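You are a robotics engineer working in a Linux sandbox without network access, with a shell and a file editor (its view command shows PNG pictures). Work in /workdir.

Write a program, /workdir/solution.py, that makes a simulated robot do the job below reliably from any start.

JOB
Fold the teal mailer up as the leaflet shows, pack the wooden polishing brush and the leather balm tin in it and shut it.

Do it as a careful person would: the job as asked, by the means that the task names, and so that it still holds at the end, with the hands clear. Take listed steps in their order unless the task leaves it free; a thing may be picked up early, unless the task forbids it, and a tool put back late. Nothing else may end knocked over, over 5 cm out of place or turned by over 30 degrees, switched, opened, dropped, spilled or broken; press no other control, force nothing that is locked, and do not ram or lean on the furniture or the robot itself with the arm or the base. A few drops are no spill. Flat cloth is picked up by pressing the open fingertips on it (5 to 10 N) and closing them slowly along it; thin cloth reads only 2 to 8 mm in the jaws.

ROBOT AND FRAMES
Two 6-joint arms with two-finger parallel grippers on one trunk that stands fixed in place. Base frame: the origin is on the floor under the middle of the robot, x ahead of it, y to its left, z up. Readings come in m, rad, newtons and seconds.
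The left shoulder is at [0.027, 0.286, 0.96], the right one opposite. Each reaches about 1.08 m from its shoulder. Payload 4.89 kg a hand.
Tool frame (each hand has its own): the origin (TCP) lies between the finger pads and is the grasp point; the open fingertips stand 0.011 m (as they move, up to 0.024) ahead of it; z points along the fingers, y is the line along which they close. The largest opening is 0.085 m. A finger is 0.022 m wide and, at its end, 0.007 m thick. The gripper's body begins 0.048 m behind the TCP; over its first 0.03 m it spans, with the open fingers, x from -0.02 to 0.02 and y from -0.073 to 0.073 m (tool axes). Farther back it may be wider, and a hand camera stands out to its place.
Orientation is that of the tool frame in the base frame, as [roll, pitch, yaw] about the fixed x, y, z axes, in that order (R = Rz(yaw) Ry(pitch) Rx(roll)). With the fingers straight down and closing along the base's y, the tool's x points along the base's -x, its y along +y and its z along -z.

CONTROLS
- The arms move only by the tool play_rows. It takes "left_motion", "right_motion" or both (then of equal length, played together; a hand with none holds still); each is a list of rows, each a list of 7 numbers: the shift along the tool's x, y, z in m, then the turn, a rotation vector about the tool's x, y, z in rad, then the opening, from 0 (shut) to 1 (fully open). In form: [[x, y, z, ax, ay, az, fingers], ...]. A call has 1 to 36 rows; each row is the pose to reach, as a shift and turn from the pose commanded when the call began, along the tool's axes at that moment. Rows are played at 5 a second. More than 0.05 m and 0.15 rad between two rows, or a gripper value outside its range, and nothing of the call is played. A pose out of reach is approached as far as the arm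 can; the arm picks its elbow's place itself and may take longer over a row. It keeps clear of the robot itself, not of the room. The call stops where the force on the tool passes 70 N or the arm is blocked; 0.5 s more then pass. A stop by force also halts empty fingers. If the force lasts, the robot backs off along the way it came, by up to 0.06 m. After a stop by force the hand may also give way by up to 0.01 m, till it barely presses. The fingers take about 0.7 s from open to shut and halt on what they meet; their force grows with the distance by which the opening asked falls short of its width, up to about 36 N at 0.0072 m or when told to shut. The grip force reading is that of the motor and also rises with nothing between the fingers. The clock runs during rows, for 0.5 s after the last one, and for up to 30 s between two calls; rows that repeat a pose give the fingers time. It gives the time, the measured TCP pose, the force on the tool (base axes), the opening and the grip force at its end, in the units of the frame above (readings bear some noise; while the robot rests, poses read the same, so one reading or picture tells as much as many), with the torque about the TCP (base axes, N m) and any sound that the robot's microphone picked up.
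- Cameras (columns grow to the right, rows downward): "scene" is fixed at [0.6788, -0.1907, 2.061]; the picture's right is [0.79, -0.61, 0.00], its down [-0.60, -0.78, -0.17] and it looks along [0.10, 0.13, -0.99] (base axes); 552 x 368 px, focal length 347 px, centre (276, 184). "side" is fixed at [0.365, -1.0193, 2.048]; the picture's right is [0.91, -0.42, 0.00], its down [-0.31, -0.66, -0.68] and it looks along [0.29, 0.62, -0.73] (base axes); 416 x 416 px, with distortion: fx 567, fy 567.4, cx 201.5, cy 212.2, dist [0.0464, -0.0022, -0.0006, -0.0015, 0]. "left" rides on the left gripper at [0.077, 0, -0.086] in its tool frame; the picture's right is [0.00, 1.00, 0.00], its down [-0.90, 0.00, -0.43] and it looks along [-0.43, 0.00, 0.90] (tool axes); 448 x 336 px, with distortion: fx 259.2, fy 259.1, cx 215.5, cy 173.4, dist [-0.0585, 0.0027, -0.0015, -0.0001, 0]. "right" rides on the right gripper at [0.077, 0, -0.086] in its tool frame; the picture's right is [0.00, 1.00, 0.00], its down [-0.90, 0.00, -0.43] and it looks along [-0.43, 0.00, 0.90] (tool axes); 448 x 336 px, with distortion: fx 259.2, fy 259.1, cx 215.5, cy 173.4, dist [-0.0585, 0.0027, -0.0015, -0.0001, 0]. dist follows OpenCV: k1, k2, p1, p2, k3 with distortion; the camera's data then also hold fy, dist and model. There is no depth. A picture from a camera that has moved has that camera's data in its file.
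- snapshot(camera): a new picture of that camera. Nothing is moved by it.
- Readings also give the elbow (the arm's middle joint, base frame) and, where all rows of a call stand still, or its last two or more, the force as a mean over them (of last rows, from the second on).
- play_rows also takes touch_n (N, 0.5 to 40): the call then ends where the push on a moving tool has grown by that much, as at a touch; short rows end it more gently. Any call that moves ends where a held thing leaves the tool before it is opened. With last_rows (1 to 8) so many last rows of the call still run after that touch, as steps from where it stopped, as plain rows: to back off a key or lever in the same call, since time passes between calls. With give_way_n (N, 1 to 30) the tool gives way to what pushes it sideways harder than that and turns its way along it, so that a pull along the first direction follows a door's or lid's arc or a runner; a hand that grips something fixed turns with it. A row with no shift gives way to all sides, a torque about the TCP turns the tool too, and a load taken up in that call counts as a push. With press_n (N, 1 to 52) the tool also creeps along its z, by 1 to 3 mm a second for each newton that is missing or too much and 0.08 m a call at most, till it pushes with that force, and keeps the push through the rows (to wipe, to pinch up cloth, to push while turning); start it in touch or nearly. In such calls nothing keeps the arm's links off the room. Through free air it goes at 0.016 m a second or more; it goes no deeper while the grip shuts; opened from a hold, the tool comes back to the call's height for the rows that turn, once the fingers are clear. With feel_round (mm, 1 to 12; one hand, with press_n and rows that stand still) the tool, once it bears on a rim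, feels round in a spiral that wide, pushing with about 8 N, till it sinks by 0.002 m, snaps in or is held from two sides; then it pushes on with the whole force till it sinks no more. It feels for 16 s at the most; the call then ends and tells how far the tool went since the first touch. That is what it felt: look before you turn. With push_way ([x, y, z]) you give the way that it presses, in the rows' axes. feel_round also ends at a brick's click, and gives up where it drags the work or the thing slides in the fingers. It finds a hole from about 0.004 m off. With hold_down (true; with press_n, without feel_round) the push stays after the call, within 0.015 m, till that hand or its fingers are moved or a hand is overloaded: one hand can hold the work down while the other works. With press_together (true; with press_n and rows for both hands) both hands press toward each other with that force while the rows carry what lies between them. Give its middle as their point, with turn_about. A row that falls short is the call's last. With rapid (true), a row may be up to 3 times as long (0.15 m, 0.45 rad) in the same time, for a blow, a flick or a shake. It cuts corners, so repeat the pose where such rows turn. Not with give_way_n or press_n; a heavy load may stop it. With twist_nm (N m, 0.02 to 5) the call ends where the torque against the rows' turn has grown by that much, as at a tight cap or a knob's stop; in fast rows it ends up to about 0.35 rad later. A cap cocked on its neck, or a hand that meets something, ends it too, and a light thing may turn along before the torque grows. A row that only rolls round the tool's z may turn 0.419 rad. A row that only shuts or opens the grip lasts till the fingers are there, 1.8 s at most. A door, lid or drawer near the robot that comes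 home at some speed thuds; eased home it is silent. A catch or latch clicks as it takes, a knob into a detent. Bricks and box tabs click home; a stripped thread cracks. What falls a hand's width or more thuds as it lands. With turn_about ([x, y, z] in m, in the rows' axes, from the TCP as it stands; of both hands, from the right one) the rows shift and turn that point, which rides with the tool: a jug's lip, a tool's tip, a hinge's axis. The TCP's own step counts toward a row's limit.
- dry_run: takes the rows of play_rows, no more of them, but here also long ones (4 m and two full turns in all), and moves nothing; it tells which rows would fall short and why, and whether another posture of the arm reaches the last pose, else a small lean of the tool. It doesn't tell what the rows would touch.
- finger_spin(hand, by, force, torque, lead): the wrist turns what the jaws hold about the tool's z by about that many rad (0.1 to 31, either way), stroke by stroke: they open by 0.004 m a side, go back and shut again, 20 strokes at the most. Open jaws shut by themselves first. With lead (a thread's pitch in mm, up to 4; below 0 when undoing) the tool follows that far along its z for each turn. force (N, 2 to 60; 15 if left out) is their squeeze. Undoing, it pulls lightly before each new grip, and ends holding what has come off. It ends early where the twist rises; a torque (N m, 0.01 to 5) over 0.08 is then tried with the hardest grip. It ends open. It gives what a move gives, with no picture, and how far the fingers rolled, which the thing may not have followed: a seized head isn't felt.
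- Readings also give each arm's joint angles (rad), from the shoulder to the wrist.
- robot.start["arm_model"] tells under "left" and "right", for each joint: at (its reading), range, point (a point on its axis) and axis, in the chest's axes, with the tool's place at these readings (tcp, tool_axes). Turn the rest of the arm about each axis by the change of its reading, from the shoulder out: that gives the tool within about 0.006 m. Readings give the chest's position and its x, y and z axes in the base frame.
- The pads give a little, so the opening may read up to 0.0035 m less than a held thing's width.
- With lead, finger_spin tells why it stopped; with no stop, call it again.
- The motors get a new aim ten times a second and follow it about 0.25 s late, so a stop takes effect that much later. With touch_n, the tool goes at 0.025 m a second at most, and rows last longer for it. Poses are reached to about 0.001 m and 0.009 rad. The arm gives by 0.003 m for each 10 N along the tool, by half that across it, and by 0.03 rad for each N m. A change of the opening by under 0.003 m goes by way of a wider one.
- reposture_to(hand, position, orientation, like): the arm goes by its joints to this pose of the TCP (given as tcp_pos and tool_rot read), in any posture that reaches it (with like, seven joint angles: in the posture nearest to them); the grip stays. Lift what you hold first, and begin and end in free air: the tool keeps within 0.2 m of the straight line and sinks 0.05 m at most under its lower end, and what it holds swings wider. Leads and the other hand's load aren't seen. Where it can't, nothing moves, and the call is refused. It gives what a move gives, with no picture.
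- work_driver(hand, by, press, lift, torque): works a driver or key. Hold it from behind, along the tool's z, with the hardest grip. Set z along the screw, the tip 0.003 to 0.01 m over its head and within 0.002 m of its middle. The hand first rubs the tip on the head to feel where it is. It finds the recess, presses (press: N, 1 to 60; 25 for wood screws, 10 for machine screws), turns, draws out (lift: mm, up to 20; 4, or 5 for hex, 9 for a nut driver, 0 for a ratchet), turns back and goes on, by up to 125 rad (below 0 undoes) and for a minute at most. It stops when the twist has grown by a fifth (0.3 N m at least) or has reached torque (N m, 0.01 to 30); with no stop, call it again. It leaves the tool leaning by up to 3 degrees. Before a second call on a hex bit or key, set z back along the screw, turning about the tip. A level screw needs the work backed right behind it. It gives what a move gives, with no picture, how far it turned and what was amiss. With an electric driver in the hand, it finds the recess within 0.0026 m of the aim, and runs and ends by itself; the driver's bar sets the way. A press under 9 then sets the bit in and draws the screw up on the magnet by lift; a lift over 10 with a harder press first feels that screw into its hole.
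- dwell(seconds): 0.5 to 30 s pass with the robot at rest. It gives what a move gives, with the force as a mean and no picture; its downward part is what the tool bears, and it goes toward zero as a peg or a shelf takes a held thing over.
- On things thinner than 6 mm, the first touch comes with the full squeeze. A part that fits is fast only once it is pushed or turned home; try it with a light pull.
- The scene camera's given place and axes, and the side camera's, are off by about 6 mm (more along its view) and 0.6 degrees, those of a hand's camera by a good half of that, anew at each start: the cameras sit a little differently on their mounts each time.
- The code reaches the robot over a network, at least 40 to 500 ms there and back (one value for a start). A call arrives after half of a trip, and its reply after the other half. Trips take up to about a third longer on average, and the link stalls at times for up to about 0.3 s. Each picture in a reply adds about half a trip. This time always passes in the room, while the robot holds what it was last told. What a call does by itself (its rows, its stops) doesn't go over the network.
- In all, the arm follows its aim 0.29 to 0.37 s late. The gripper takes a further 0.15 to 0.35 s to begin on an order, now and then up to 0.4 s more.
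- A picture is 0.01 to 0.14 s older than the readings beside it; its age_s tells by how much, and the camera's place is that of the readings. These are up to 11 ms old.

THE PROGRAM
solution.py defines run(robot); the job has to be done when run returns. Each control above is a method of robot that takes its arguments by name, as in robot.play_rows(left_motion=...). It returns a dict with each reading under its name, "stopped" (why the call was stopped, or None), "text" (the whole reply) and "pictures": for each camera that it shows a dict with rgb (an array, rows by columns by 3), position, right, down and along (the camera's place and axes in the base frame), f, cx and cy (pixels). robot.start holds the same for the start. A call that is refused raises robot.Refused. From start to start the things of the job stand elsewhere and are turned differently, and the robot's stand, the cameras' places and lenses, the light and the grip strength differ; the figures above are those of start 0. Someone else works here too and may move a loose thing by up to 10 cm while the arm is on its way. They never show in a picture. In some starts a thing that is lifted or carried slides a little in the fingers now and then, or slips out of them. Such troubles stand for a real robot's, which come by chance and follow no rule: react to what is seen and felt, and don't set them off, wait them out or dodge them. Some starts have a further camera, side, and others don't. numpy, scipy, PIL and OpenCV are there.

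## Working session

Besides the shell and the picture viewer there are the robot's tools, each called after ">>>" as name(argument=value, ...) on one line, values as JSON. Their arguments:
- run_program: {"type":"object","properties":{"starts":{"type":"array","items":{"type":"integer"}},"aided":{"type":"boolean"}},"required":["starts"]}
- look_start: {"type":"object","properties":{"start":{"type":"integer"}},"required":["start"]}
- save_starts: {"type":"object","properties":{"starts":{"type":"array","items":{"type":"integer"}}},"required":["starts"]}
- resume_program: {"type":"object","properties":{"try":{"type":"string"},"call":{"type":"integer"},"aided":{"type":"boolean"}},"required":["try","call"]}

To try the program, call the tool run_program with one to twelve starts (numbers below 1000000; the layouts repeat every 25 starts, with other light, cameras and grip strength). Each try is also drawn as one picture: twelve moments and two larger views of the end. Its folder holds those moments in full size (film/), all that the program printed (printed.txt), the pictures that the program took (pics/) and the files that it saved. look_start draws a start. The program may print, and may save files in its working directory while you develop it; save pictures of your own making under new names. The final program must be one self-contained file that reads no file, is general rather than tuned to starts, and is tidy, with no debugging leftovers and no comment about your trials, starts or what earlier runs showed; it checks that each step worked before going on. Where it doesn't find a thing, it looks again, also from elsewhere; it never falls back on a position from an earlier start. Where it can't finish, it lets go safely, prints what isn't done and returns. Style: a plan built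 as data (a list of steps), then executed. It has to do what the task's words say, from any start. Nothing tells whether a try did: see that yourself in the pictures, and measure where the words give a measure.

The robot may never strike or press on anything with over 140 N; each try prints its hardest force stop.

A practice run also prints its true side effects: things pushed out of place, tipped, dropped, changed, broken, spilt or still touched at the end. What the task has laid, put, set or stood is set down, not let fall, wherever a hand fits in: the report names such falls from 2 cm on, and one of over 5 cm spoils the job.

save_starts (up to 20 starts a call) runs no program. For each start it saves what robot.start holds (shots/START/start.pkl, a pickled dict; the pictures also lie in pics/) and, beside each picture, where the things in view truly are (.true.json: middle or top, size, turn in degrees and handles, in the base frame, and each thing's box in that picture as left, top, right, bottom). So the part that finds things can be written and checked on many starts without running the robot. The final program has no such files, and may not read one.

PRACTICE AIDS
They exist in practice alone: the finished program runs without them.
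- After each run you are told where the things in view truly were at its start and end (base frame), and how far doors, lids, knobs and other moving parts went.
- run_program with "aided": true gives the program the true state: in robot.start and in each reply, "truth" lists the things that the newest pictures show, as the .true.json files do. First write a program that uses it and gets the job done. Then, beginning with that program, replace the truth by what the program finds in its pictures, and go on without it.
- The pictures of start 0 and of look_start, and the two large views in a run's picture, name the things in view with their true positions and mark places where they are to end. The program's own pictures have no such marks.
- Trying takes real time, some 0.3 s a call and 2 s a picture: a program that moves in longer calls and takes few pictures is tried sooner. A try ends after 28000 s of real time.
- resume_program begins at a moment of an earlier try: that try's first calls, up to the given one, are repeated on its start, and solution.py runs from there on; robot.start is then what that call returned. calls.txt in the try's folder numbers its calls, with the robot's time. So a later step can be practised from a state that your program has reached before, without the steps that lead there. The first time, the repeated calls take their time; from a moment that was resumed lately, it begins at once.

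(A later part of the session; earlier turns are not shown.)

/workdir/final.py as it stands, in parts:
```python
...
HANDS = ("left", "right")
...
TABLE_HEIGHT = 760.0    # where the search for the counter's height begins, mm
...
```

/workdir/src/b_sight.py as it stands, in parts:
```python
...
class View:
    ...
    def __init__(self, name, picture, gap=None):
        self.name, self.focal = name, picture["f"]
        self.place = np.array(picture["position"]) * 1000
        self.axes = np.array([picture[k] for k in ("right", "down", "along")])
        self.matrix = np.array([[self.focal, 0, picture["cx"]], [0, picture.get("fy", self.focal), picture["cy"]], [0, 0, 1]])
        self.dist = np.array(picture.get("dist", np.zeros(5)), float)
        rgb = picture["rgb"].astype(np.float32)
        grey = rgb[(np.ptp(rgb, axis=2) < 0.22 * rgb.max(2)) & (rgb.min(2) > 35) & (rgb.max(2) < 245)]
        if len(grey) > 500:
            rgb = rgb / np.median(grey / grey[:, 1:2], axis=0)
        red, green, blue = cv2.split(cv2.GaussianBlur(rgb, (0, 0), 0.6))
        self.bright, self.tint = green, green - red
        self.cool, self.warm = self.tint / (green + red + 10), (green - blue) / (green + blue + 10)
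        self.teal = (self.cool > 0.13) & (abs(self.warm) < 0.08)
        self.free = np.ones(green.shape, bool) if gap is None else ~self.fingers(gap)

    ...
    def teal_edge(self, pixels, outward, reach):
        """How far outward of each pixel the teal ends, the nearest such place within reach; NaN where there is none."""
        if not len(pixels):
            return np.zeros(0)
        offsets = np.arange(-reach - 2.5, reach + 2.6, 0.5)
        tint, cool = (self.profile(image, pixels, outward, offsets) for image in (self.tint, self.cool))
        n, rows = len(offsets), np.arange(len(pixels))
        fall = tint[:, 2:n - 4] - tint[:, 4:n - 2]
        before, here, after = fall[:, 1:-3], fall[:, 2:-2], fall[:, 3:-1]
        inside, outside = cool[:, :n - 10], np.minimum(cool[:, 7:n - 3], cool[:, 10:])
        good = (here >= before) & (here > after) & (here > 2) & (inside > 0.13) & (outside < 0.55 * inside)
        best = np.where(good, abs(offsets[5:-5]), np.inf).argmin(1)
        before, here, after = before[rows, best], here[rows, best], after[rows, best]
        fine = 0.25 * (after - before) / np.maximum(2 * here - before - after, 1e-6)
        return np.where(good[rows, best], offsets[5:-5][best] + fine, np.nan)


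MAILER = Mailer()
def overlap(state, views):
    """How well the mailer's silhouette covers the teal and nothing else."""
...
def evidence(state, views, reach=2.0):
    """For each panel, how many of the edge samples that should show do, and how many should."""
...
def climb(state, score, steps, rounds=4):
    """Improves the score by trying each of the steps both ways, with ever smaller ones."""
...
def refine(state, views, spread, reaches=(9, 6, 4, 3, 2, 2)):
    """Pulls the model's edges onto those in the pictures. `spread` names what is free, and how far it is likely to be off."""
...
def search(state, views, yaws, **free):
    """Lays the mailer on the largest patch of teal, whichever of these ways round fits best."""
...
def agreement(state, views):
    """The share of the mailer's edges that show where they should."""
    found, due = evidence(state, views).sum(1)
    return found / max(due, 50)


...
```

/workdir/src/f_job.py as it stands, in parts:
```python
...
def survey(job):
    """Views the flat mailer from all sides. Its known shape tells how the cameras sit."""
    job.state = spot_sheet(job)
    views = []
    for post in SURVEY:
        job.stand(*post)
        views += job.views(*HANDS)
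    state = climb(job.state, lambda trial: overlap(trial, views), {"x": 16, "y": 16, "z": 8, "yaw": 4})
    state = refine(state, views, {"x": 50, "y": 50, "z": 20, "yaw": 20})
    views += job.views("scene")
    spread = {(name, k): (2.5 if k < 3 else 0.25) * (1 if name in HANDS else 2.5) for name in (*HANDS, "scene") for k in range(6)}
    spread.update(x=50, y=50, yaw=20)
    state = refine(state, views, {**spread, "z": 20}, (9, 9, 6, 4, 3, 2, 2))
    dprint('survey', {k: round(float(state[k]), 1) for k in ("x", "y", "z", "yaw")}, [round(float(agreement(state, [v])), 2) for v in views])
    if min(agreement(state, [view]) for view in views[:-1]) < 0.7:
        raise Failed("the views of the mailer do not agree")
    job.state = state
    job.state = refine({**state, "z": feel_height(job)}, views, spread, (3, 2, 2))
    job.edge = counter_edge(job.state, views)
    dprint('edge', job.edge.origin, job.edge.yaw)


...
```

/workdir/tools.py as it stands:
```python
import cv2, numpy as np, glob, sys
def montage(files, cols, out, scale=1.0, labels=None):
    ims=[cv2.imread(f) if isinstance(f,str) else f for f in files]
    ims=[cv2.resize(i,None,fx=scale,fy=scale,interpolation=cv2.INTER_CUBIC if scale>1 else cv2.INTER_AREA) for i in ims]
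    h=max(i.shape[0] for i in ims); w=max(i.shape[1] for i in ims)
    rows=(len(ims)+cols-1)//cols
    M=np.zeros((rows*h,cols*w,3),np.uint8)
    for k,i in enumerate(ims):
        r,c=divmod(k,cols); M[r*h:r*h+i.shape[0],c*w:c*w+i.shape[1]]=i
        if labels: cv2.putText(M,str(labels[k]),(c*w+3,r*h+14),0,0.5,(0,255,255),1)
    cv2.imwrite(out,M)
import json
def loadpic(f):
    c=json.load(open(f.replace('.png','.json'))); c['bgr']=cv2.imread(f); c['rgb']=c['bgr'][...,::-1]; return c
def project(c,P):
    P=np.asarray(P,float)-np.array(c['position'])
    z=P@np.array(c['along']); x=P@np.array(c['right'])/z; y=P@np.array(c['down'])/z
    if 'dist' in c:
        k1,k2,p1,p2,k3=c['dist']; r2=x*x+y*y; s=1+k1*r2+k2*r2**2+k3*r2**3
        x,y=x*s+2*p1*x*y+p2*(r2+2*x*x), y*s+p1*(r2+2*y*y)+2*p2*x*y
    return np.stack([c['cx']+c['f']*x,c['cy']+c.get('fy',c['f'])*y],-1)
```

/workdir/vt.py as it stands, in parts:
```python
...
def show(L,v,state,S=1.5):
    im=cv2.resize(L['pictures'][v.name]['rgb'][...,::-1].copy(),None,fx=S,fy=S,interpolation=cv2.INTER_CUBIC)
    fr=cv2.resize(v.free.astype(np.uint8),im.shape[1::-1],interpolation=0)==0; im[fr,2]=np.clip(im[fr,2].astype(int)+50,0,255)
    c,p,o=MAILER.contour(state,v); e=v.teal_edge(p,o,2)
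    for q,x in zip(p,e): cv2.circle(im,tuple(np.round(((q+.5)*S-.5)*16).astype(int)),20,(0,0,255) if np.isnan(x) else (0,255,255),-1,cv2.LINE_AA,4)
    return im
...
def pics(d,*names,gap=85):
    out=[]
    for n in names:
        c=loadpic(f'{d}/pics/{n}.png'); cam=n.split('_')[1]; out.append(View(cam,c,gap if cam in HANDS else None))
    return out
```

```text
start 105: the program ran to its end; ended at 468 s after 207 calls; force stops 0; side effects: none; picture: runs/036_start105/film.png
truly, at the start (base frame, m): teal mailer middle [0.735, 0.01, 0.821], turned -54.0 degrees; wooden polishing brush middle [0.822, -0.365, 0.834], turned -117.0 degrees; teal mailer inside top [0.738, 0.012, 0.823], turned -54.0 degrees; leather balm tin middle [0.796, 0.32, 0.832], turned -118.0 degrees; teal mailer left inner wall middle [0.616, 0.176, 0.821], turned to 0.0 degrees (shut 90.0, open 0.0); teal mailer left wall top middle [0.636, 0.148, 0.821], turned to 0.0 degrees (shut 90.0, open 0.0); teal mailer left outer wall middle [0.657, 0.119, 0.821], turned to 0.0 degrees (shut 90.0, open 0.0); teal mailer left front ear middle [0.584, 0.059, 0.821], turned to -0.0 degrees (shut 90.0, open 0.0); teal mailer left back ear middle [0.737, 0.169, 0.821], turned to 0.0 degrees (shut 90.0, open 0.0); yellow polishing cloth middle [0.741, -0.625, 0.842]
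truly, at the end (base frame, m): teal mailer middle [0.675, -0.044, 0.821], turned -89.0 degrees; wooden polishing brush middle [0.678, -0.021, 0.837], turned -37.0 degrees; teal mailer inside top [0.679, -0.044, 0.823], turned -89.0 degrees; leather balm tin middle [0.7, -0.081, 0.835], turned -153.0 degrees; teal mailer left wall top middle [0.673, 0.056, 0.884], turned to 93.1 degrees (shut 90.0, open 0.0); teal mailer right wall top middle [0.677, -0.144, 0.884], turned to 93.0 degrees (shut 90.0, open 0.0); teal mailer left front ear middle [0.637, 0.055, 0.852], turned to 89.6 degrees (shut 90.0, open 0.0); teal mailer right front ear middle [0.641, -0.145, 0.852], turned to 89.6 degrees (shut 90.0, open 0.0); teal mailer left lid wing middle [0.673, 0.043, 0.859], turned to 101.2 degrees (shut 90.0, open 0.0); teal mailer right lid wing middle [0.676, -0.132, 0.859], turned to 101.0 degrees (shut 90.0, open 0.0); teal mailer left outer wall middle [0.673, 0.059, 0.853], turned to 89.6 degrees (shut 90.0, open 0.0); teal mailer left inner wall middle [0.673, 0.052, 0.853], turned to 86.2 degrees (shut 90.0, open 0.0); teal mailer right outer wall middle [0.677, -0.148, 0.853], turned to 89.6 degrees (shut 90.0, open 0.0); teal mailer right inner wall middle [0.677, -0.141, 0.853], turned to 86.3 degrees (shut 90.0, open 0.0); teal mailer lid middle [0.675, -0.044, 0.882], turned to 90.9 degrees (shut 90.0, open 0.0); teal mailer front wall middle [0.61, -0.045, 0.853], turned to 89.0 degrees (shut 90.0, open 0.0)
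truly, parts that move: teal mailer left inner wall turns from 90 (shut) to 0 (open) degrees: 0 at the start, 0 to 107.2 on the way, 86.2 at the end; teal mailer left wall top turns from 90 (shut) to 0 (open) degrees: 0 at the start, 0 to 98.3 on the way, 93.1 at the end; teal mailer left outer wall turns from 90 (shut) to 0 (open) degrees: 0 at the start, 0 to 95.9 on the way, 89.6 at the end; teal mailer left front ear turns from 90 (shut) to 0 (open) degrees: -0 at the start, -1.2 to 153.2 on the way, 89.6 at the end; teal mailer left back ear turns from 90 (shut) to 0 (open) degrees: 0 at the start, -6.3 to 151.6 on the way, 89.6 at the end; teal mailer right front ear turns from 90 (shut) to 0 (open) degrees: -0 at the start, -1.2 to 155.9 on the way, 89.6 at the end; teal mailer right outer wall turns from 90 (shut) to 0 (open) degrees: 0 at the start, 0 to 90.4 on the way, 89.6 at the end; teal mailer right wall top turns from 90 (shut) to 0 (open) degrees: 0 at the start, 0 to 98.4 on the way, 93 at the end
The mailer is folded, packed and shut.

start 106: the program ran to its end; ended at 422 s after 209 calls; force stops 0; side effects: none; picture: runs/036_start106/film.png
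truly, at the start (base frame, m): teal mailer middle [0.759, 0.015, 0.821], turned -89.0 degrees; wooden polishing brush middle [0.847, -0.346, 0.834], turned -66.0 degrees; teal mailer inside top [0.763, 0.015, 0.823], turned -89.0 degrees; leather balm tin middle [0.776, 0.309, 0.832], turned -77.0 degrees; teal mailer right front ear middle [0.668, -0.116, 0.821], turned to -0.0 degrees (shut 90.0, open 0.0); teal mailer left front ear middle [0.662, 0.141, 0.821], turned to -0.0 degrees (shut 90.0, open 0.0); teal mailer right inner wall middle [0.764, -0.189, 0.821], turned to 0.0 degrees (shut 90.0, open 0.0); teal mailer right wall top middle [0.763, -0.155, 0.821], turned to 0.0 degrees (shut 90.0, open 0.0); teal mailer left inner wall middle [0.755, 0.219, 0.821], turned to 0.0 degrees (shut 90.0, open 0.0); teal mailer left wall top middle [0.756, 0.185, 0.821], turned to 0.0 degrees (shut 90.0, open 0.0); teal mailer right outer wall middle [0.762, -0.12, 0.821], turned to 0.0 degrees (shut 90.0, open 0.0); teal mailer left outer wall middle [0.756, 0.15, 0.821], turned to 0.0 degrees (shut 90.0, open 0.0); teal mailer front wall middle [0.664, 0.013, 0.821], turned to 0.0 degrees (shut 90.0, open 0.0); teal mailer right back ear middle [0.856, -0.112, 0.821], turned to 0.0 degrees (shut 90.0, open 0.0); teal mailer left back ear middle [0.851, 0.145, 0.821], turned to 0.0 degrees (shut 90.0, open 0.0)
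truly, at the end (base frame, m): teal mailer middle [0.676, -0.047, 0.821], turned -89.0 degrees; wooden polishing brush middle [0.679, -0.025, 0.837], turned -37.0 degrees; teal mailer inside top [0.68, -0.047, 0.823], turned -89.0 degrees; leather balm tin middle [0.701, -0.084, 0.835], turned -113.0 degrees; teal mailer left wall top middle [0.675, 0.053, 0.884], turned to 91.9 degrees (shut 90.0, open 0.0); teal mailer right wall top middle [0.677, -0.147, 0.884], turned to 92.5 degrees (shut 90.0, open 0.0); teal mailer left front ear middle [0.637, 0.053, 0.854], turned to 89.5 degrees (shut 90.0, open 0.0); teal mailer right front ear middle [0.64, -0.148, 0.854], turned to 89.5 degrees (shut 90.0, open 0.0); teal mailer left lid wing middle [0.675, 0.04, 0.859], turned to 101.0 degrees (shut 90.0, open 0.0); teal mailer right lid wing middle [0.677, -0.135, 0.859], turned to 101.0 degrees (shut 90.0, open 0.0); teal mailer left outer wall middle [0.675, 0.056, 0.853], turned to 89.6 degrees (shut 90.0, open 0.0); teal mailer left inner wall middle [0.675, 0.049, 0.853], turned to 87.4 degrees (shut 90.0, open 0.0); teal mailer right outer wall middle [0.677, -0.151, 0.853], turned to 89.6 degrees (shut 90.0, open 0.0); teal mailer right inner wall middle [0.677, -0.144, 0.853], turned to 86.9 degrees (shut 90.0, open 0.0); teal mailer lid middle [0.676, -0.047, 0.882], turned to 90.9 degrees (shut 90.0, open 0.0); teal mailer front wall middle [0.61, -0.048, 0.853], turned to 86.2 degrees (shut 90.0, open 0.0)
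truly, parts that move: teal mailer right front ear turns from 90 (shut) to 0 (open) degrees: -0 at the start, -2.3 to 154.3 on the way, 89.5 at the end; teal mailer left front ear turns from 90 (shut) to 0 (open) degrees: -0 at the start, -2.3 to 154.3 on the way, 89.5 at the end; teal mailer right inner wall turns from 90 (shut) to 0 (open) degrees: 0 at the start, 0 to 110 on the way, 86.9 at the end; teal mailer right wall top turns from 90 (shut) to 0 (open) degrees: 0 at the start, 0 to 97.9 on the way, 92.5 at the end; teal mailer left inner wall turns from 90 (shut) to 0 (open) degrees: 0 at the start, 0 to 109.2 on the way, 87.4 at the end; teal mailer left wall top turns from 90 (shut) to 0 (open) degrees: 0 at the start, 0 to 98.2 on the way, 91.9 at the end; teal mailer right outer wall turns from 90 (shut) to 0 (open) degrees: 0 at the start, 0 to 90.4 on the way, 89.6 at the end; teal mailer left outer wall turns from 90 (shut) to 0 (open) degrees: 0 at the start, 0 to 95.7 on the way, 89.6 at the end
The mailer is folded, packed and shut.

start 107: the program ran to its end; ended at 492 s after 217 calls; force stops 0; side effects: none; picture: runs/036_start107/film.png
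truly, at the start (base frame, m): teal mailer middle [0.747, -0.087, 0.821], turned -89.0 degrees; wooden polishing brush middle [0.773, -0.383, 0.834], turned -62.0 degrees; teal mailer inside top [0.751, -0.087, 0.823], turned -89.0 degrees; leather balm tin middle [0.792, 0.314, 0.832], turned -100.0 degrees; teal mailer right inner wall middle [0.751, -0.291, 0.821], turned to 0.0 degrees (shut 90.0, open 0.0); teal mailer right front ear middle [0.656, -0.217, 0.821], turned to -0.0 degrees (shut 90.0, open 0.0); teal mailer right wall top middle [0.751, -0.257, 0.821], turned to 0.0 degrees (shut 90.0, open 0.0); teal mailer left front ear middle [0.65, 0.04, 0.821], turned to -0.0 degrees (shut 90.0, open 0.0); teal mailer right outer wall middle [0.75, -0.222, 0.821], turned to 0.0 degrees (shut 90.0, open 0.0); teal mailer left inner wall middle [0.743, 0.117, 0.821], turned to 0.0 degrees (shut 90.0, open 0.0); teal mailer left wall top middle [0.744, 0.083, 0.821], turned to 0.0 degrees (shut 90.0, open 0.0); teal mailer left outer wall middle [0.745, 0.048, 0.821], turned to 0.0 degrees (shut 90.0, open 0.0); yellow polishing cloth middle [0.741, -0.625, 0.842]; teal mailer right back ear middle [0.844, -0.213, 0.821], turned to 0.0 degrees (shut 90.0, open 0.0); teal mailer front wall middle [0.652, -0.089, 0.821], turned to 0.0 degrees (shut 90.0, open 0.0); teal mailer left back ear middle [0.839, 0.044, 0.821], turned to 0.0 degrees (shut 90.0, open 0.0)
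truly, at the end (base frame, m): teal mailer middle [0.674, -0.045, 0.821], turned -89.0 degrees; wooden polishing brush middle [0.678, -0.022, 0.837], turned -37.0 degrees; teal mailer inside top [0.678, -0.045, 0.823], turned -89.0 degrees; leather balm tin middle [0.698, -0.079, 0.835], turned -135.0 degrees; teal mailer left wall top middle [0.672, 0.055, 0.884], turned to 90.7 degrees (shut 90.0, open 0.0); teal mailer right wall top middle [0.676, -0.145, 0.884], turned to 91.9 degrees (shut 90.0, open 0.0); teal mailer left front ear middle [0.634, 0.055, 0.854], turned to 89.5 degrees (shut 90.0, open 0.0); teal mailer right front ear middle [0.638, -0.146, 0.854], turned to 89.5 degrees (shut 90.0, open 0.0); teal mailer left lid wing middle [0.672, 0.043, 0.859], turned to 101.2 degrees (shut 90.0, open 0.0); teal mailer right lid wing middle [0.676, -0.132, 0.859], turned to 101.2 degrees (shut 90.0, open 0.0); teal mailer left outer wall middle [0.672, 0.059, 0.853], turned to 89.6 degrees (shut 90.0, open 0.0); teal mailer left inner wall middle [0.672, 0.052, 0.853], turned to 88.6 degrees (shut 90.0, open 0.0); teal mailer lid middle [0.674, -0.045, 0.882], turned to 90.9 degrees (shut 90.0, open 0.0); teal mailer right outer wall middle [0.676, -0.148, 0.853], turned to 89.6 degrees (shut 90.0, open 0.0); teal mailer right inner wall middle [0.676, -0.141, 0.853], turned to 87.4 degrees (shut 90.0, open 0.0); teal mailer front wall middle [0.608, -0.046, 0.853], turned to 85.2 degrees (shut 90.0, open 0.0)
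truly, parts that move: teal mailer right inner wall turns from 90 (shut) to 0 (open) degrees: 0 at the start, 0 to 110.6 on the way, 87.4 at the end; teal mailer right front ear turns from 90 (shut) to 0 (open) degrees: -0 at the start, -4.8 to 154.1 on the way, 89.5 at the end; teal mailer right wall top turns from 90 (shut) to 0 (open) degrees: 0 at the start, 0 to 96.4 on the way, 91.9 at the end; teal mailer left front ear turns from 90 (shut) to 0 (open) degrees: -0 at the start, -4.8 to 154.2 on the way, 89.5 at the end; teal mailer right outer wall turns from 90 (shut) to 0 (open) degrees: 0 at the start, 0 to 90.4 on the way, 89.6 at the end; teal mailer left inner wall turns from 90 (shut) to 0 (open) degrees: 0 at the start, 0 to 109.4 on the way, 88.6 at the end; teal mailer left wall top turns from 90 (shut) to 0 (open) degrees: 0 at the start, 0 to 98.2 on the way, 90.7 at the end; teal mailer left outer wall turns from 90 (shut) to 0 (open) degrees: 0 at the start, 0 to 95.5 on the way, 89.6 at the end
The mailer is folded, packed and shut.

start 108: the program ran to its end; ended at 462 s after 231 calls; force stops 0; side effects: none; picture: runs/036_start108/film.png
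truly, at the start (base frame, m): teal mailer middle [0.751, 0.015, 0.821], turned -126.0 degrees; wooden polishing brush middle [0.845, -0.383, 0.834], turned -69.0 degrees; teal mailer inside top [0.754, 0.013, 0.823], turned -126.0 degrees; leather balm tin middle [0.767, 0.271, 0.832], turned -85.0 degrees; teal mailer right inner wall middle [0.63, -0.15, 0.821], turned to 0.0 degrees (shut 90.0, open 0.0); teal mailer right wall top middle [0.651, -0.122, 0.821], turned to 0.0 degrees (shut 90.0, open 0.0); teal mailer right back ear middle [0.751, -0.144, 0.821], turned to 0.0 degrees (shut 90.0, open 0.0); teal mailer right outer wall middle [0.671, -0.094, 0.821], turned to 0.0 degrees (shut 90.0, open 0.0); teal mailer left front ear middle [0.75, 0.175, 0.821], turned to -0.0 degrees (shut 90.0, open 0.0); teal mailer right lid wing middle [0.837, -0.19, 0.821], turned to 0.0 degrees (shut 90.0, open 0.0); teal mailer right front ear middle [0.599, -0.033, 0.821], turned to -0.0 degrees (shut 90.0, open 0.0); teal mailer front wall middle [0.673, 0.071, 0.821], turned to 0.0 degrees (shut 90.0, open 0.0); teal mailer left wall top middle [0.85, 0.153, 0.821], turned to 0.0 degrees (shut 90.0, open 0.0); teal mailer left inner wall middle [0.871, 0.181, 0.821], turned to 0.0 degrees (shut 90.0, open 0.0); teal mailer left outer wall middle [0.83, 0.125, 0.821], turned to 0.0 degrees (shut 90.0, open 0.0); teal mailer back wall middle [0.828, -0.041, 0.821], turned to -0.0 degrees (shut 90.0, open 0.0)
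truly, at the end (base frame, m): teal mailer middle [0.673, -0.044, 0.821], turned -90.0 degrees; wooden polishing brush middle [0.675, -0.02, 0.837], turned -38.0 degrees; teal mailer inside top [0.677, -0.044, 0.823], turned -90.0 degrees; leather balm tin middle [0.696, -0.081, 0.835], turned -121.0 degrees; teal mailer left wall top middle [0.673, 0.057, 0.884], turned to 91.8 degrees (shut 90.0, open 0.0); teal mailer right wall top middle [0.673, -0.144, 0.884], turned to 91.8 degrees (shut 90.0, open 0.0); teal mailer left front ear middle [0.636, 0.057, 0.853], turned to 89.5 degrees (shut 90.0, open 0.0); teal mailer right front ear middle [0.636, -0.144, 0.853], turned to 89.5 degrees (shut 90.0, open 0.0); teal mailer left lid wing middle [0.672, 0.044, 0.859], turned to 101.0 degrees (shut 90.0, open 0.0); teal mailer right lid wing middle [0.672, -0.131, 0.859], turned to 101.0 degrees (shut 90.0, open 0.0); teal mailer left outer wall middle [0.673, 0.06, 0.853], turned to 89.6 degrees (shut 90.0, open 0.0); teal mailer left inner wall middle [0.673, 0.053, 0.853], turned to 87.6 degrees (shut 90.0, open 0.0); teal mailer right outer wall middle [0.673, -0.147, 0.853], turned to 89.6 degrees (shut 90.0, open 0.0); teal mailer lid middle [0.673, -0.044, 0.882], turned to 90.9 degrees (shut 90.0, open 0.0); teal mailer right inner wall middle [0.673, -0.14, 0.853], turned to 87.5 degrees (shut 90.0, open 0.0); teal mailer front wall middle [0.607, -0.044, 0.853], turned to 87.3 degrees (shut 90.0, open 0.0)
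truly, parts that move: teal mailer right inner wall turns from 90 (shut) to 0 (open) degrees: 0 at the start, -0.1 to 109.6 on the way, 87.5 at the end; teal mailer right wall top turns from 90 (shut) to 0 (open) degrees: 0 at the start, -0.1 to 98.5 on the way, 91.8 at the end; teal mailer right back ear turns from 90 (shut) to 0 (open) degrees: 0 at the start, -0.6 to 150.8 on the way, 89.6 at the end; teal mailer right outer wall turns from 90 (shut) to 0 (open) degrees: 0 at the start, 0 to 90.4 on the way, 89.6 at the end; teal mailer left front ear turns from 90 (shut) to 0 (open) degrees: -0 at the start, -2 to 154.7 on the way, 89.5 at the end; teal mailer right lid wing turns from 90 (shut) to 0 (open) degrees: 0 at the start, -1.2 to 172 on the way, 101 at the end; teal mailer right front ear turns from 90 (shut) to 0 (open) degrees: -0 at the start, -2 to 156.1 on the way, 89.5 at the end; teal mailer front wall turns from 90 (shut) to 0 (open) degrees: 0 at the start, -4.8 to 135.4 on the way, 87.3 at the end
Trying to pack the balm tin: the leather balm tin is not squarely in the jaws; the leather balm tin does not lie well in the mailer.
The mailer is folded, packed and shut.

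start 109: the program ran to its end; ended at 497 s after 230 calls; force stops 0; side effects: none; picture: runs/036_start109/film.png
truly, at the start (base frame, m): teal mailer middle [0.73, -0.089, 0.821], turned -89.0 degrees; wooden polishing brush middle [0.785, -0.373, 0.834], turned -78.0 degrees; teal mailer inside top [0.734, -0.089, 0.823], turned -89.0 degrees; leather balm tin middle [0.757, 0.315, 0.832], turned -65.0 degrees; teal mailer right front ear middle [0.638, -0.22, 0.821], turned to -0.0 degrees (shut 90.0, open 0.0); teal mailer right inner wall middle [0.734, -0.293, 0.821], turned to 0.0 degrees (shut 90.0, open 0.0); teal mailer right wall top middle [0.733, -0.259, 0.821], turned to 0.0 degrees (shut 90.0, open 0.0); teal mailer right outer wall middle [0.733, -0.224, 0.821], turned to 0.0 degrees (shut 90.0, open 0.0); teal mailer left inner wall middle [0.726, 0.115, 0.821], turned to 0.0 degrees (shut 90.0, open 0.0); teal mailer left wall top middle [0.726, 0.081, 0.821], turned to 0.0 degrees (shut 90.0, open 0.0); teal mailer right back ear middle [0.827, -0.216, 0.821], turned to 0.0 degrees (shut 90.0, open 0.0); teal mailer left outer wall middle [0.727, 0.046, 0.821], turned to 0.0 degrees (shut 90.0, open 0.0); teal mailer front wall middle [0.635, -0.091, 0.821], turned to 0.0 degrees (shut 90.0, open 0.0); teal mailer left front ear middle [0.633, 0.037, 0.821], turned to -0.0 degrees (shut 90.0, open 0.0); teal mailer left back ear middle [0.821, 0.041, 0.821], turned to 0.0 degrees (shut 90.0, open 0.0); yellow polishing cloth middle [0.741, -0.625, 0.842]
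truly, at the end (base frame, m): teal mailer middle [0.677, -0.042, 0.821], turned -88.0 degrees; wooden polishing brush middle [0.68, -0.019, 0.837], turned -35.0 degrees; teal mailer inside top [0.681, -0.041, 0.823], turned -88.0 degrees; leather balm tin middle [0.702, -0.077, 0.835], turned -92.0 degrees; teal mailer left wall top middle [0.675, 0.059, 0.884], turned to 91.3 degrees (shut 90.0, open 0.0); teal mailer right wall top middle [0.68, -0.142, 0.884], turned to 91.3 degrees (shut 90.0, open 0.0); teal mailer left front ear middle [0.637, 0.058, 0.854], turned to 89.5 degrees (shut 90.0, open 0.0); teal mailer right front ear middle [0.643, -0.143, 0.854], turned to 89.5 degrees (shut 90.0, open 0.0); teal mailer left lid wing middle [0.675, 0.046, 0.859], turned to 101.2 degrees (shut 90.0, open 0.0); teal mailer right lid wing middle [0.68, -0.129, 0.859], turned to 101.1 degrees (shut 90.0, open 0.0); teal mailer left outer wall middle [0.675, 0.062, 0.853], turned to 89.6 degrees (shut 90.0, open 0.0); teal mailer left inner wall middle [0.675, 0.055, 0.853], turned to 88.0 degrees (shut 90.0, open 0.0); teal mailer right outer wall middle [0.68, -0.145, 0.853], turned to 89.6 degrees (shut 90.0, open 0.0); teal mailer lid middle [0.678, -0.042, 0.882], turned to 90.9 degrees (shut 90.0, open 0.0); teal mailer right inner wall middle [0.68, -0.138, 0.853], turned to 88.1 degrees (shut 90.0, open 0.0); teal mailer front wall middle [0.611, -0.043, 0.853], turned to 86.3 degrees (shut 90.0, open 0.0)
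truly, parts that move: teal mailer right front ear turns from 90 (shut) to 0 (open) degrees: -0 at the start, -2 to 155.1 on the way, 89.5 at the end; teal mailer right inner wall turns from 90 (shut) to 0 (open) degrees: 0 at the start, 0 to 109.7 on the way, 88.1 at the end; teal mailer right wall top turns from 90 (shut) to 0 (open) degrees: 0 at the start, 0 to 98.4 on the way, 91.3 at the end; teal mailer right outer wall turns from 90 (shut) to 0 (open) degrees: 0 at the start, 0 to 90.4 on the way, 89.6 at the end; teal mailer left inner wall turns from 90 (shut) to 0 (open) degrees: 0 at the start, 0 to 109.6 on the way, 88 at the end; teal mailer left wall top turns from 90 (shut) to 0 (open) degrees: 0 at the start, 0 to 98.2 on the way, 91.3 at the end; teal mailer right back ear turns from 90 (shut) to 0 (open) degrees: 0 at the start, -0.6 to 152.2 on the way, 89.6 at the end; teal mailer left outer wall turns from 90 (shut) to 0 (open) degrees: 0 at the start, 0 to 95.6 on the way, 89.6 at the end
Trying to pack the balm tin: a finger met something beside the leather balm tin; the leather balm tin does not lie well in the mailer.
The mailer is folded, packed and shut.

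start 110: the program ran to its end; ended at 437 s after 216 calls; force stops 0; side effects: none; picture: runs/036_start110/film.png
truly, at the start (base frame, m): teal mailer middle [0.715, -0.022, 0.821], turned -103.0 degrees; wooden polishing brush middle [0.746, -0.352, 0.834], turned -105.0 degrees; teal mailer inside top [0.719, -0.023, 0.823], turned -103.0 degrees; leather balm tin middle [0.782, 0.301, 0.832], turned -92.0 degrees; teal mailer left front ear middle [0.652, 0.125, 0.821], turned to -0.0 degrees (shut 90.0, open 0.0); teal mailer right front ear middle [0.594, -0.126, 0.821], turned to -0.0 degrees (shut 90.0, open 0.0); teal mailer right inner wall middle [0.668, -0.221, 0.821], turned to 0.0 degrees (shut 90.0, open 0.0); teal mailer front wall middle [0.622, 0.0, 0.821], turned to 0.0 degrees (shut 90.0, open 0.0); teal mailer right wall top middle [0.676, -0.187, 0.821], turned to 0.0 degrees (shut 90.0, open 0.0); teal mailer left outer wall middle [0.745, 0.11, 0.821], turned to 0.0 degrees (shut 90.0, open 0.0); teal mailer left wall top middle [0.753, 0.143, 0.821], turned to 0.0 degrees (shut 90.0, open 0.0); teal mailer right outer wall middle [0.684, -0.153, 0.821], turned to 0.0 degrees (shut 90.0, open 0.0); teal mailer left inner wall middle [0.761, 0.177, 0.821], turned to 0.0 degrees (shut 90.0, open 0.0)
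truly, at the end (base frame, m): teal mailer middle [0.674, -0.043, 0.821], turned -89.0 degrees; wooden polishing brush middle [0.679, -0.02, 0.837], turned -37.0 degrees; teal mailer inside top [0.678, -0.043, 0.823], turned -89.0 degrees; leather balm tin middle [0.699, -0.079, 0.835], turned -128.0 degrees; teal mailer left wall top middle [0.673, 0.057, 0.884], turned to 91.4 degrees (shut 90.0, open 0.0); teal mailer right wall top middle [0.676, -0.143, 0.884], turned to 91.0 degrees (shut 90.0, open 0.0); teal mailer left front ear middle [0.635, 0.056, 0.854], turned to 89.5 degrees (shut 90.0, open 0.0); teal mailer right front ear middle [0.638, -0.144, 0.854], turned to 89.5 degrees (shut 90.0, open 0.0); teal mailer left lid wing middle [0.673, 0.044, 0.859], turned to 101.0 degrees (shut 90.0, open 0.0); teal mailer right lid wing middle [0.676, -0.13, 0.859], turned to 101.1 degrees (shut 90.0, open 0.0); teal mailer left outer wall middle [0.673, 0.061, 0.853], turned to 89.6 degrees (shut 90.0, open 0.0); teal mailer left inner wall middle [0.673, 0.053, 0.853], turned to 88.0 degrees (shut 90.0, open 0.0); teal mailer right outer wall middle [0.676, -0.147, 0.853], turned to 89.6 degrees (shut 90.0, open 0.0); teal mailer right inner wall middle [0.676, -0.139, 0.853], turned to 88.3 degrees (shut 90.0, open 0.0); teal mailer lid middle [0.675, -0.043, 0.882], turned to 90.9 degrees (shut 90.0, open 0.0); teal mailer front wall middle [0.608, -0.044, 0.853], turned to 85.1 degrees (shut 90.0, open 0.0)
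truly, parts that move: teal mailer left front ear turns from 90 (shut) to 0 (open) degrees: -0 at the start, -2.8 to 155.9 on the way, 89.5 at the end; teal mailer right front ear turns from 90 (shut) to 0 (open) degrees: -0 at the start, -2.8 to 152.3 on the way, 89.5 at the end; teal mailer right inner wall turns from 90 (shut) to 0 (open) degrees: 0 at the start, -0.1 to 109.8 on the way, 88.3 at the end; teal mailer front wall turns from 90 (shut) to 0 (open) degrees: 0 at the start, -4.8 to 135.8 on the way, 85.1 at the end; teal mailer right wall top turns from 90 (shut) to 0 (open) degrees: 0 at the start, -0.1 to 94.6 on the way, 91 at the end; teal mailer left outer wall turns from 90 (shut) to 0 (open) degrees: 0 at the start, 0 to 95.9 on the way, 89.6 at the end; teal mailer left wall top turns from 90 (shut) to 0 (open) degrees: 0 at the start, 0 to 98.2 on the way, 91.4 at the end; teal mailer right outer wall turns from 90 (shut) to 0 (open) degrees: 0 at the start, 0 to 90.4 on the way, 89.6 at the end
The mailer is folded, packed and shut.

start 111: the program ran to its end; ended at 470 s after 210 calls; force stops 0; side effects: none; picture: runs/036_start111/film.png
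truly, at the start (base frame, m): teal mailer middle [0.743, -0.029, 0.821], turned -105.0 degrees; wooden polishing brush middle [0.761, -0.392, 0.834], turned -81.0 degrees; teal mailer inside top [0.746, -0.03, 0.823], turned -105.0 degrees; leather balm tin middle [0.762, 0.261, 0.832], turned -78.0 degrees; teal mailer right inner wall middle [0.688, -0.225, 0.821], turned to 0.0 degrees (shut 90.0, open 0.0); teal mailer right wall top middle [0.697, -0.192, 0.821], turned to 0.0 degrees (shut 90.0, open 0.0); teal mailer right outer wall middle [0.707, -0.159, 0.821], turned to 0.0 degrees (shut 90.0, open 0.0); teal mailer right front ear middle [0.618, -0.127, 0.821], turned to -0.0 degrees (shut 90.0, open 0.0); teal mailer left front ear middle [0.686, 0.121, 0.821], turned to -0.0 degrees (shut 90.0, open 0.0); teal mailer front wall middle [0.651, -0.003, 0.821], turned to 0.0 degrees (shut 90.0, open 0.0); teal mailer right back ear middle [0.799, -0.178, 0.821], turned to 0.0 degrees (shut 90.0, open 0.0); yellow polishing cloth middle [0.741, -0.625, 0.842]; teal mailer left outer wall middle [0.778, 0.102, 0.821], turned to 0.0 degrees (shut 90.0, open 0.0); teal mailer left wall top middle [0.788, 0.135, 0.821], turned to 0.0 degrees (shut 90.0, open 0.0); teal mailer left inner wall middle [0.797, 0.168, 0.821], turned to 0.0 degrees (shut 90.0, open 0.0); teal mailer right lid wing middle [0.896, -0.191, 0.821], turned to 0.0 degrees (shut 90.0, open 0.0)
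truly, at the end (base frame, m): teal mailer middle [0.68, -0.047, 0.821], turned -89.0 degrees; wooden polishing brush middle [0.683, -0.024, 0.837], turned -37.0 degrees; teal mailer inside top [0.684, -0.047, 0.823], turned -89.0 degrees; leather balm tin middle [0.704, -0.084, 0.835], turned -113.0 degrees; teal mailer left wall top middle [0.679, 0.053, 0.884], turned to 92.0 degrees (shut 90.0, open 0.0); teal mailer right wall top middle [0.681, -0.147, 0.884], turned to 90.7 degrees (shut 90.0, open 0.0); teal mailer left front ear middle [0.642, 0.052, 0.853], turned to 89.5 degrees (shut 90.0, open 0.0); teal mailer right front ear middle [0.644, -0.148, 0.853], turned to 89.5 degrees (shut 90.0, open 0.0); teal mailer left lid wing middle [0.679, 0.04, 0.859], turned to 101.3 degrees (shut 90.0, open 0.0); teal mailer right lid wing middle [0.681, -0.135, 0.859], turned to 101.3 degrees (shut 90.0, open 0.0); teal mailer left outer wall middle [0.679, 0.056, 0.853], turned to 89.6 degrees (shut 90.0, open 0.0); teal mailer left inner wall middle [0.679, 0.049, 0.853], turned to 87.4 degrees (shut 90.0, open 0.0); teal mailer right outer wall middle [0.681, -0.151, 0.853], turned to 89.6 degrees (shut 90.0, open 0.0); teal mailer right inner wall middle [0.681, -0.144, 0.853], turned to 88.7 degrees (shut 90.0, open 0.0); teal mailer lid middle [0.68, -0.047, 0.882], turned to 90.9 degrees (shut 90.0, open 0.0); teal mailer front wall middle [0.614, -0.048, 0.853], turned to 86.9 degrees (shut 90.0, open 0.0)
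truly, parts that move: teal mailer right inner wall turns from 90 (shut) to 0 (open) degrees: 0 at the start, -0.1 to 109.3 on the way, 88.7 at the end; teal mailer right wall top turns from 90 (shut) to 0 (open) degrees: 0 at the start, -0.1 to 98.4 on the way, 90.7 at the end; teal mailer right outer wall turns from 90 (shut) to 0 (open) degrees: 0 at the start, 0 to 90.4 on the way, 89.6 at the end; teal mailer right front ear turns from 90 (shut) to 0 (open) degrees: -0 at the start, -1.8 to 155.7 on the way, 89.5 at the end; teal mailer left front ear turns from 90 (shut) to 0 (open) degrees: -0 at the start, -1.8 to 154.6 on the way, 89.5 at the end; teal mailer front wall turns from 90 (shut) to 0 (open) degrees: 0 at the start, -4.7 to 135.2 on the way, 86.9 at the end; teal mailer right back ear turns from 90 (shut) to 0 (open) degrees: 0 at the start, -0.7 to 151.4 on the way, 89.6 at the end; teal mailer left outer wall turns from 90 (shut) to 0 (open) degrees: 0 at the start, 0 to 95.8 on the way, 89.6 at the end
The mailer is folded, packed and shut.
```

```bash
cd /workdir; ls runs/036_start103/pics | grep png | head -12 | tr '\n' ' '; cat > t34.py <<'E'
from vt import *
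import os,sys
d=sys.argv[1]
names=sorted(os.path.basename(f)[:-4] for f in glob.glob(d+'/pics/*.png'))
names=[n for n in names if not n.startswith('000')][:8]
print(names)
V=pics(d,*names); st0={**dict.fromkeys(["x","y","yaw",*MAILER.names],0.0),"z":TABLE_HEIGHT}
state=search(st0,V[:1],range(-180,180,15),z=40); state=refine(state,V[:1],{"x":50,"y":50,"z":50,"yaw":20})
P=lambda s:print({k:round(float(s[k]),1) for k in ('x','y','z','yaw')})
P(state); print(evidence(state,V[:1]).sum(1))
views=V[1:7]
state = climb(state, lambda trial: overlap(trial, views), {"x": 16, "y": 16, "z": 8, "yaw": 4}); P(state)
state = refine(state, views, {"x": 50, "y": 50, "z": 20, "yaw": 20}); P(state)
views+=V[7:8]
spread = {(name, k): (2.5 if k < 3 else 0.25) * (1 if name in HANDS else 2.5) for name in (*HANDS, "scene") for k in range(6)}
spread.update(x=50, y=50, yaw=20)
state = refine(state, views, {**spread, "z": 20}, (9, 9, 6, 4, 3, 2, 2)); P(state)
print([round(float(agreement(state,[v])),2) for v in views])
ims=[show({'pictures':{v.name:loadpic(f'{d}/pics/{n}.png')}},v,state,1.0) for v,n in zip(views[:6],names[1:7])]
montage(ims,3,'v/m.png')
E
python3 t34.py runs/036_start103
```

```text
000_left.png 000_right.png 000_scene.png 000_side.png 001_scene.png 003_left.png 004_right.png 007_left.png 008_right.png 010_left.png 011_right.png 012_scene.png ['001_scene', '003_left', '004_right', '007_left', '008_right', '010_left', '011_right', '012_scene']
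{'x': 738.4, 'y': -18.3, 'z': 824.1, 'yaw': -28.8}
[221. 236.]
{'x': 748.4, 'y': -18.3, 'z': 817.1, 'yaw': -27.8}
{'x': 746.9, 'y': -19.1, 'z': 817.2, 'yaw': -27.9}
{'x': 745.5, 'y': -16.3, 'z': 819.8, 'yaw': -28.1}
[0.24, 0.96, 0.92, 0.97, 0.96, 0.96, 0.84]
```

View /workdir/v/m.png

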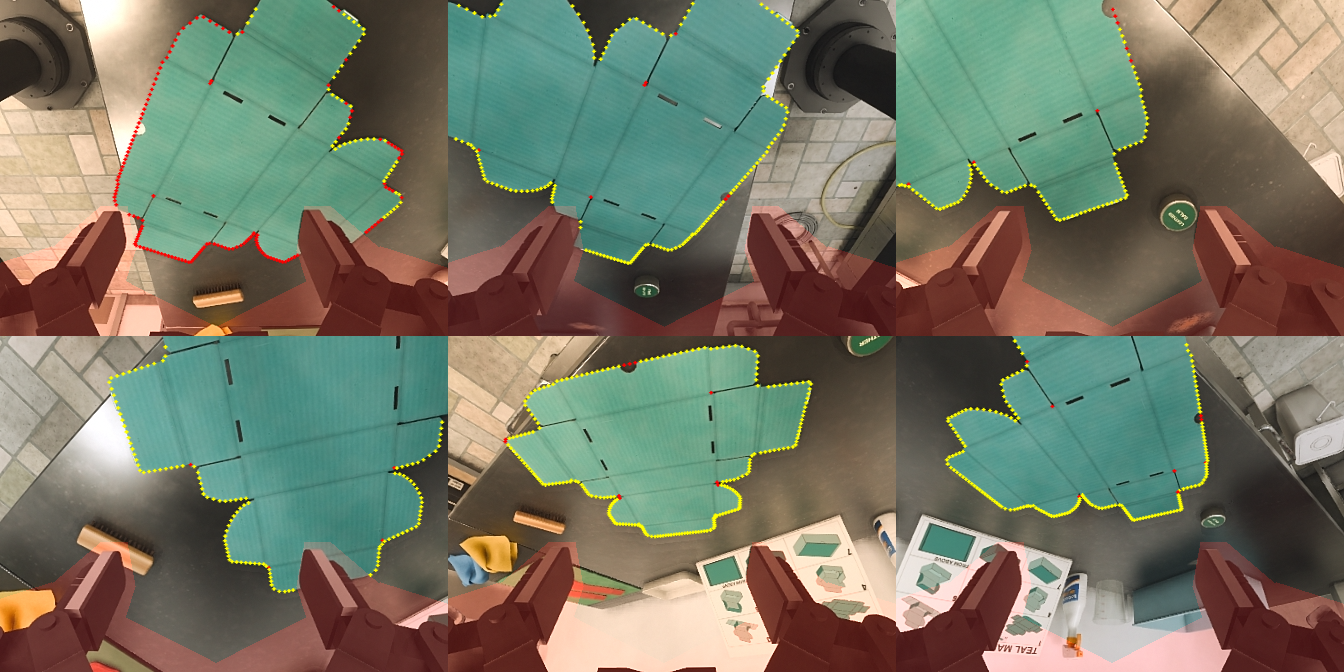

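```bash
cd /workdir; cat > t35.py <<'E'
from vt import *
import os
rows=[]
for d in sorted(glob.glob('runs/03[2-9]_start*')):
    names=sorted(os.path.basename(f)[:-4] for f in glob.glob(d+'/pics/*.png'))
    names=[n for n in names if not n.startswith('000')][:10]
    out=[]
    for n,v in zip(names,pics(d,*names)):
        if 'scene' in n and int(n[:3])>1: continue
        m=(v.cool>0.06)&(abs(v.warm)<0.1)&v.free
        m=cv2.erode(m.astype(np.uint8),np.ones((5,5)))
        c,l,s,_=cv2.connectedComponentsWithStats(m); m=l==1+s[1:,4].argmax()
        out.append((np.percentile(v.cool[m],10),np.median(v.cool[m]),np.median(v.warm[m]),np.median(v.bright[m])))
    out=np.array(out); rows.append((out[:,0].min(),d[5:],out))
for lo,d,o in sorted(rows,key=lambda r:r[0])[:10]: print(d,' '.join(f'{a:.2f}/{b:.2f}/{c:+.2f}' for a,b,c,e in o))
print(len(rows), np.percentile([r[0] for r in rows],[5,25,50,75]))
E
python3 t35.py
```

```text
033_start7 0.08/0.10/-0.04 0.22/0.26/-0.01 0.21/0.25/-0.01 0.22/0.25/-0.01 0.21/0.27/-0.01 0.21/0.25/-0.01 0.22/0.25/-0.01 0.21/0.25/-0.01 0.24/0.27/-0.01
034_start7 0.08/0.10/-0.04 0.22/0.26/-0.01 0.21/0.25/-0.01 0.22/0.25/-0.01 0.21/0.27/-0.01 0.20/0.25/-0.01 0.22/0.25/-0.01 0.21/0.25/-0.01 0.22/0.25/-0.01
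035_start7 0.08/0.10/-0.04 0.22/0.26/-0.01 0.21/0.25/-0.01 0.22/0.25/-0.01 0.21/0.27/-0.01 0.21/0.25/-0.01 0.22/0.25/-0.01 0.21/0.25/-0.01 0.22/0.25/-0.01
036_start110 0.08/0.10/-0.05 0.21/0.26/-0.01 0.20/0.25/-0.01 0.22/0.25/-0.01 0.21/0.27/-0.01 0.20/0.23/-0.01 0.22/0.25/-0.01 0.20/0.24/-0.01 0.22/0.25/-0.01
036_start111 0.08/0.10/-0.04 0.21/0.25/-0.01 0.20/0.24/-0.01 0.21/0.24/-0.01 0.20/0.25/-0.01 0.20/0.23/-0.01 0.20/0.23/-0.01 0.20/0.24/-0.01 0.20/0.23/-0.01
036_start100 0.08/0.11/-0.04 0.21/0.25/-0.01 0.20/0.24/-0.01 0.21/0.25/-0.01 0.21/0.26/-0.01 0.20/0.24/-0.01 0.21/0.24/-0.01 0.20/0.24/-0.02 0.21/0.24/-0.01
033_start15 0.09/0.11/-0.04 0.26/0.30/-0.01 0.23/0.27/-0.01 0.26/0.30/-0.01 0.24/0.29/-0.01 0.25/0.29/-0.01 0.24/0.28/-0.01 0.25/0.30/-0.01 0.26/0.30/-0.01
036_start103 0.26/0.29/-0.00 0.10/0.13/+0.01 0.24/0.27/-0.01 0.16/0.19/+0.02 0.24/0.28/-0.01 0.17/0.20/+0.02 0.24/0.27/-0.00 0.11/0.15/+0.01
036_start108 0.24/0.28/-0.01 0.19/0.22/-0.01 0.21/0.25/-0.01 0.19/0.22/-0.01 0.21/0.26/-0.01 0.18/0.21/-0.01 0.22/0.24/-0.01 0.18/0.21/-0.01 0.21/0.24/-0.01
034_start22 0.25/0.28/-0.01 0.21/0.25/-0.01 0.20/0.25/-0.01 0.20/0.24/-0.01 0.20/0.26/-0.01 0.19/0.22/-0.01 0.21/0.25/-0.01 0.19/0.23/-0.01 0.21/0.25/-0.01
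43 [0.07996132 0.19461691 0.21321103 0.22427141]
```

```bash
cd /workdir; ls shots | tr '\n' ' '; cat > t36.py <<'E'
from vt import *
import os
def level(v):
    m=(v.cool>0.07)&(abs(v.warm)<0.25*v.cool)&(v.bright>40)
    return (np.percentile(v.cool[m],70) if m.sum()>1000 else np.nan), m.sum()
for d in sorted(glob.glob('runs/03[36]_start*')):
    names=sorted(os.path.basename(f)[:-4] for f in glob.glob(d+'/pics/*.png'))
    out={}
    for n,v in zip(names,pics(d,*names)):
        out.setdefault(v.name,[]).append(level(v)[0])
    print(d[5:],' '.join(f"{k} {np.nanmin(o):.2f}/{np.nanmedian(o):.2f}/{np.nanmax(o):.2f}({np.isnan(o).sum()})" for k,o in out.items() if k!='side'))
E
python3 t36.py; python3 -c "
import cv2,numpy as np
for n in ['003_left','004_right','007_left','010_left']:
    i=cv2.imread('/workdir/runs/036_start103/pics/'+n+'.png')[...,::-1]; print(n,np.median(i[100:130,200:230].reshape(-1,3),0), np.median(i.reshape(-1,3),0))"
```

```text
0 1 10 11 12 13 14 15 16 17 18 19 2 20 21 22 23 24 3 4 5 6 7 8 9 033_start10 left 0.17/0.30/0.38(1) right 0.18/0.32/0.39(2) scene 0.30/0.33/0.35(0)
033_start11 left 0.21/0.28/0.36(1) right 0.23/0.27/0.35(1) scene 0.30/0.30/0.32(0)
033_start13 left 0.17/0.31/0.38(1) right 0.29/0.33/0.39(6) scene 0.32/0.33/0.34(0)
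033_start14 left 0.18/0.30/0.37(2) right 0.25/0.30/0.36(2) scene 0.30/0.32/0.34(0)
033_start15 left 0.27/0.32/0.39(1) right 0.28/0.31/0.38(1) scene 0.31/0.32/0.33(0)
033_start17 left 0.17/0.28/0.36(1) right 0.27/0.30/0.37(1) scene 0.30/0.31/0.32(0)
033_start18 left 0.21/0.31/0.39(1) right 0.15/0.33/0.40(0) scene 0.30/0.33/0.35(0)
033_start3 left 0.21/0.28/0.36(1) right 0.16/0.31/0.38(0) scene 0.27/0.29/0.32(0)
033_start4 left 0.23/0.29/0.36(2) right 0.25/0.28/0.36(2) scene 0.30/0.32/0.33(0)
033_start6 left 0.23/0.30/0.37(1) right 0.27/0.30/0.38(1) scene 0.31/0.31/0.32(0)
033_start7 left 0.23/0.27/0.35(1) right 0.15/0.29/0.37(0) scene 0.29/0.30/0.33(0)
033_start9 left 0.21/0.29/0.37(1) right 0.24/0.32/0.38(1) scene 0.29/0.32/0.33(0)
036_start100 left 0.24/0.28/0.38(2) right 0.25/0.30/0.37(0) scene 0.29/0.29/0.32(0)
036_start101 left 0.27/0.31/0.41(2) right 0.29/0.32/0.39(2) scene 0.32/0.33/0.34(0)
036_start102 left 0.20/0.28/0.35(1) right 0.23/0.29/0.36(2) scene 0.27/0.29/0.31(0)
036_start103 left 0.14/0.20/0.26(0) right 0.28/0.30/0.30(0) scene 0.30/0.31/0.31(0)
036_start104 left 0.27/0.31/0.38(1) right 0.27/0.32/0.39(2) scene 0.32/0.32/0.35(0)
036_start105 left 0.26/0.32/0.38(2) right 0.28/0.32/0.38(2) scene 0.29/0.32/0.34(0)
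036_start106 left 0.28/0.32/0.39(1) right 0.28/0.31/0.38(2) scene 0.33/0.33/0.34(0)
036_start107 left 0.11/0.29/0.36(2) right 0.14/0.30/0.36(0) scene 0.29/0.30/0.32(0)
036_start108 left 0.15/0.28/0.39(1) right 0.24/0.31/0.38(1) scene 0.29/0.32/0.34(0)
036_start109 left 0.12/0.27/0.36(1) right 0.24/0.31/0.36(1) scene 0.28/0.31/0.33(0)
036_start110 left 0.21/0.27/0.36(1) right 0.09/0.29/0.38(1) scene 0.27/0.27/0.32(0)
036_start111 left 0.20/0.27/0.35(1) right 0.23/0.27/0.38(1) scene 0.28/0.29/0.33(0)
003_left [117. 175. 147.] [102. 144. 117.]
004_right [ 78. 141. 130.] [ 80. 128. 116.]
007_left [102. 156. 129.] [105. 112.  89.]
010_left [108.  166.5 139. ] [118. 146. 110.]
```

```bash
cd /workdir; python3 - <<'E'
def sub(f,a,b):
    s=open(f).read(); assert s.count(a)==1,(f,a,s.count(a)); open(f,'w').write(s.replace(a,b))
sub('src/b_sight.py','''        self.teal = (self.cool > 0.13) & (abs(self.warm) < 0.08)
''','''        card = self.cool[(self.cool > 0.07) & (abs(self.warm) < 0.25 * self.cool) & (green > 40)]
        self.palest = np.clip(0.52 * np.percentile(card, 70), 0.07, 0.13) if len(card) > 1000 else 0.13
        self.teal = (self.cool > self.palest) & (abs(self.warm) < 0.6 * self.palest)
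''')
sub('src/b_sight.py','(inside > 0.13)','(inside > self.palest)')
sub('src/f_job.py','''    if min(agreement(state, [view]) for view in views[:-1]) < 0.7:
''','''    if np.reshape([agreement(state, [view]) for view in views[:-1]], (-1, 2)).max(1).min() < 0.7:
''')
E
python3 t34.py runs/036_start103; for s in 100 101 102 108 109; do echo == $s; wc -l runs/036_start$s/calls.txt; done; head -5 runs/036_start100/calls.txt
```

```text
['001_scene', '003_left', '004_right', '007_left', '008_right', '010_left', '011_right', '012_scene']
{'x': 738.4, 'y': -18.3, 'z': 824.1, 'yaw': -28.8}
[221. 236.]
{'x': 746.4, 'y': -18.3, 'z': 819.1, 'yaw': -27.8}
{'x': 747.1, 'y': -18.6, 'z': 816.7, 'yaw': -27.9}
{'x': 745.8, 'y': -16.3, 'z': 820.2, 'yaw': -28.2}
[0.62, 0.96, 0.95, 0.97, 0.96, 0.96, 0.84]
== 100
236 runs/036_start100/calls.txt
== 101
224 runs/036_start101/calls.txt
== 102
230 runs/036_start102/calls.txt
== 108
231 runs/036_start108/calls.txt
== 109
230 runs/036_start109/calls.txt
1 0.2 s snapshot
2 4.1 s play_rows
3 4.3 s snapshot
4 4.8 s snapshot
5 9.1 s play_rows
```

```bash
cd /workdir; cat >> t34.py <<'E'
v=views[0]; print(v.palest)
def im(a,lo,hi): return cv2.applyColorMap(np.clip((a-lo)/(hi-lo)*255,0,255).astype(np.uint8),cv2.COLORMAP_TURBO)
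montage([ims[0],im(v.cool,-.1,.3),cv2.cvtColor(v.teal.astype(np.uint8)*255,cv2.COLOR_GRAY2BGR)],3,'v/m.png')
raw=loadpic(f'{d}/pics/{names[1]}.png')['rgb'].astype(float)
rgb=raw;grey = rgb[(np.ptp(rgb, axis=2) < 0.22 * rgb.max(2)) & (rgb.min(2) > 35) & (rgb.max(2) < 245)]; print(len(grey),np.median(grey / grey[:, 1:2], axis=0))
E
python3 t34.py runs/036_start103 | tail -2
```

```text
0.07780346
1419 [0.8547486 1.        0.8447205]
```

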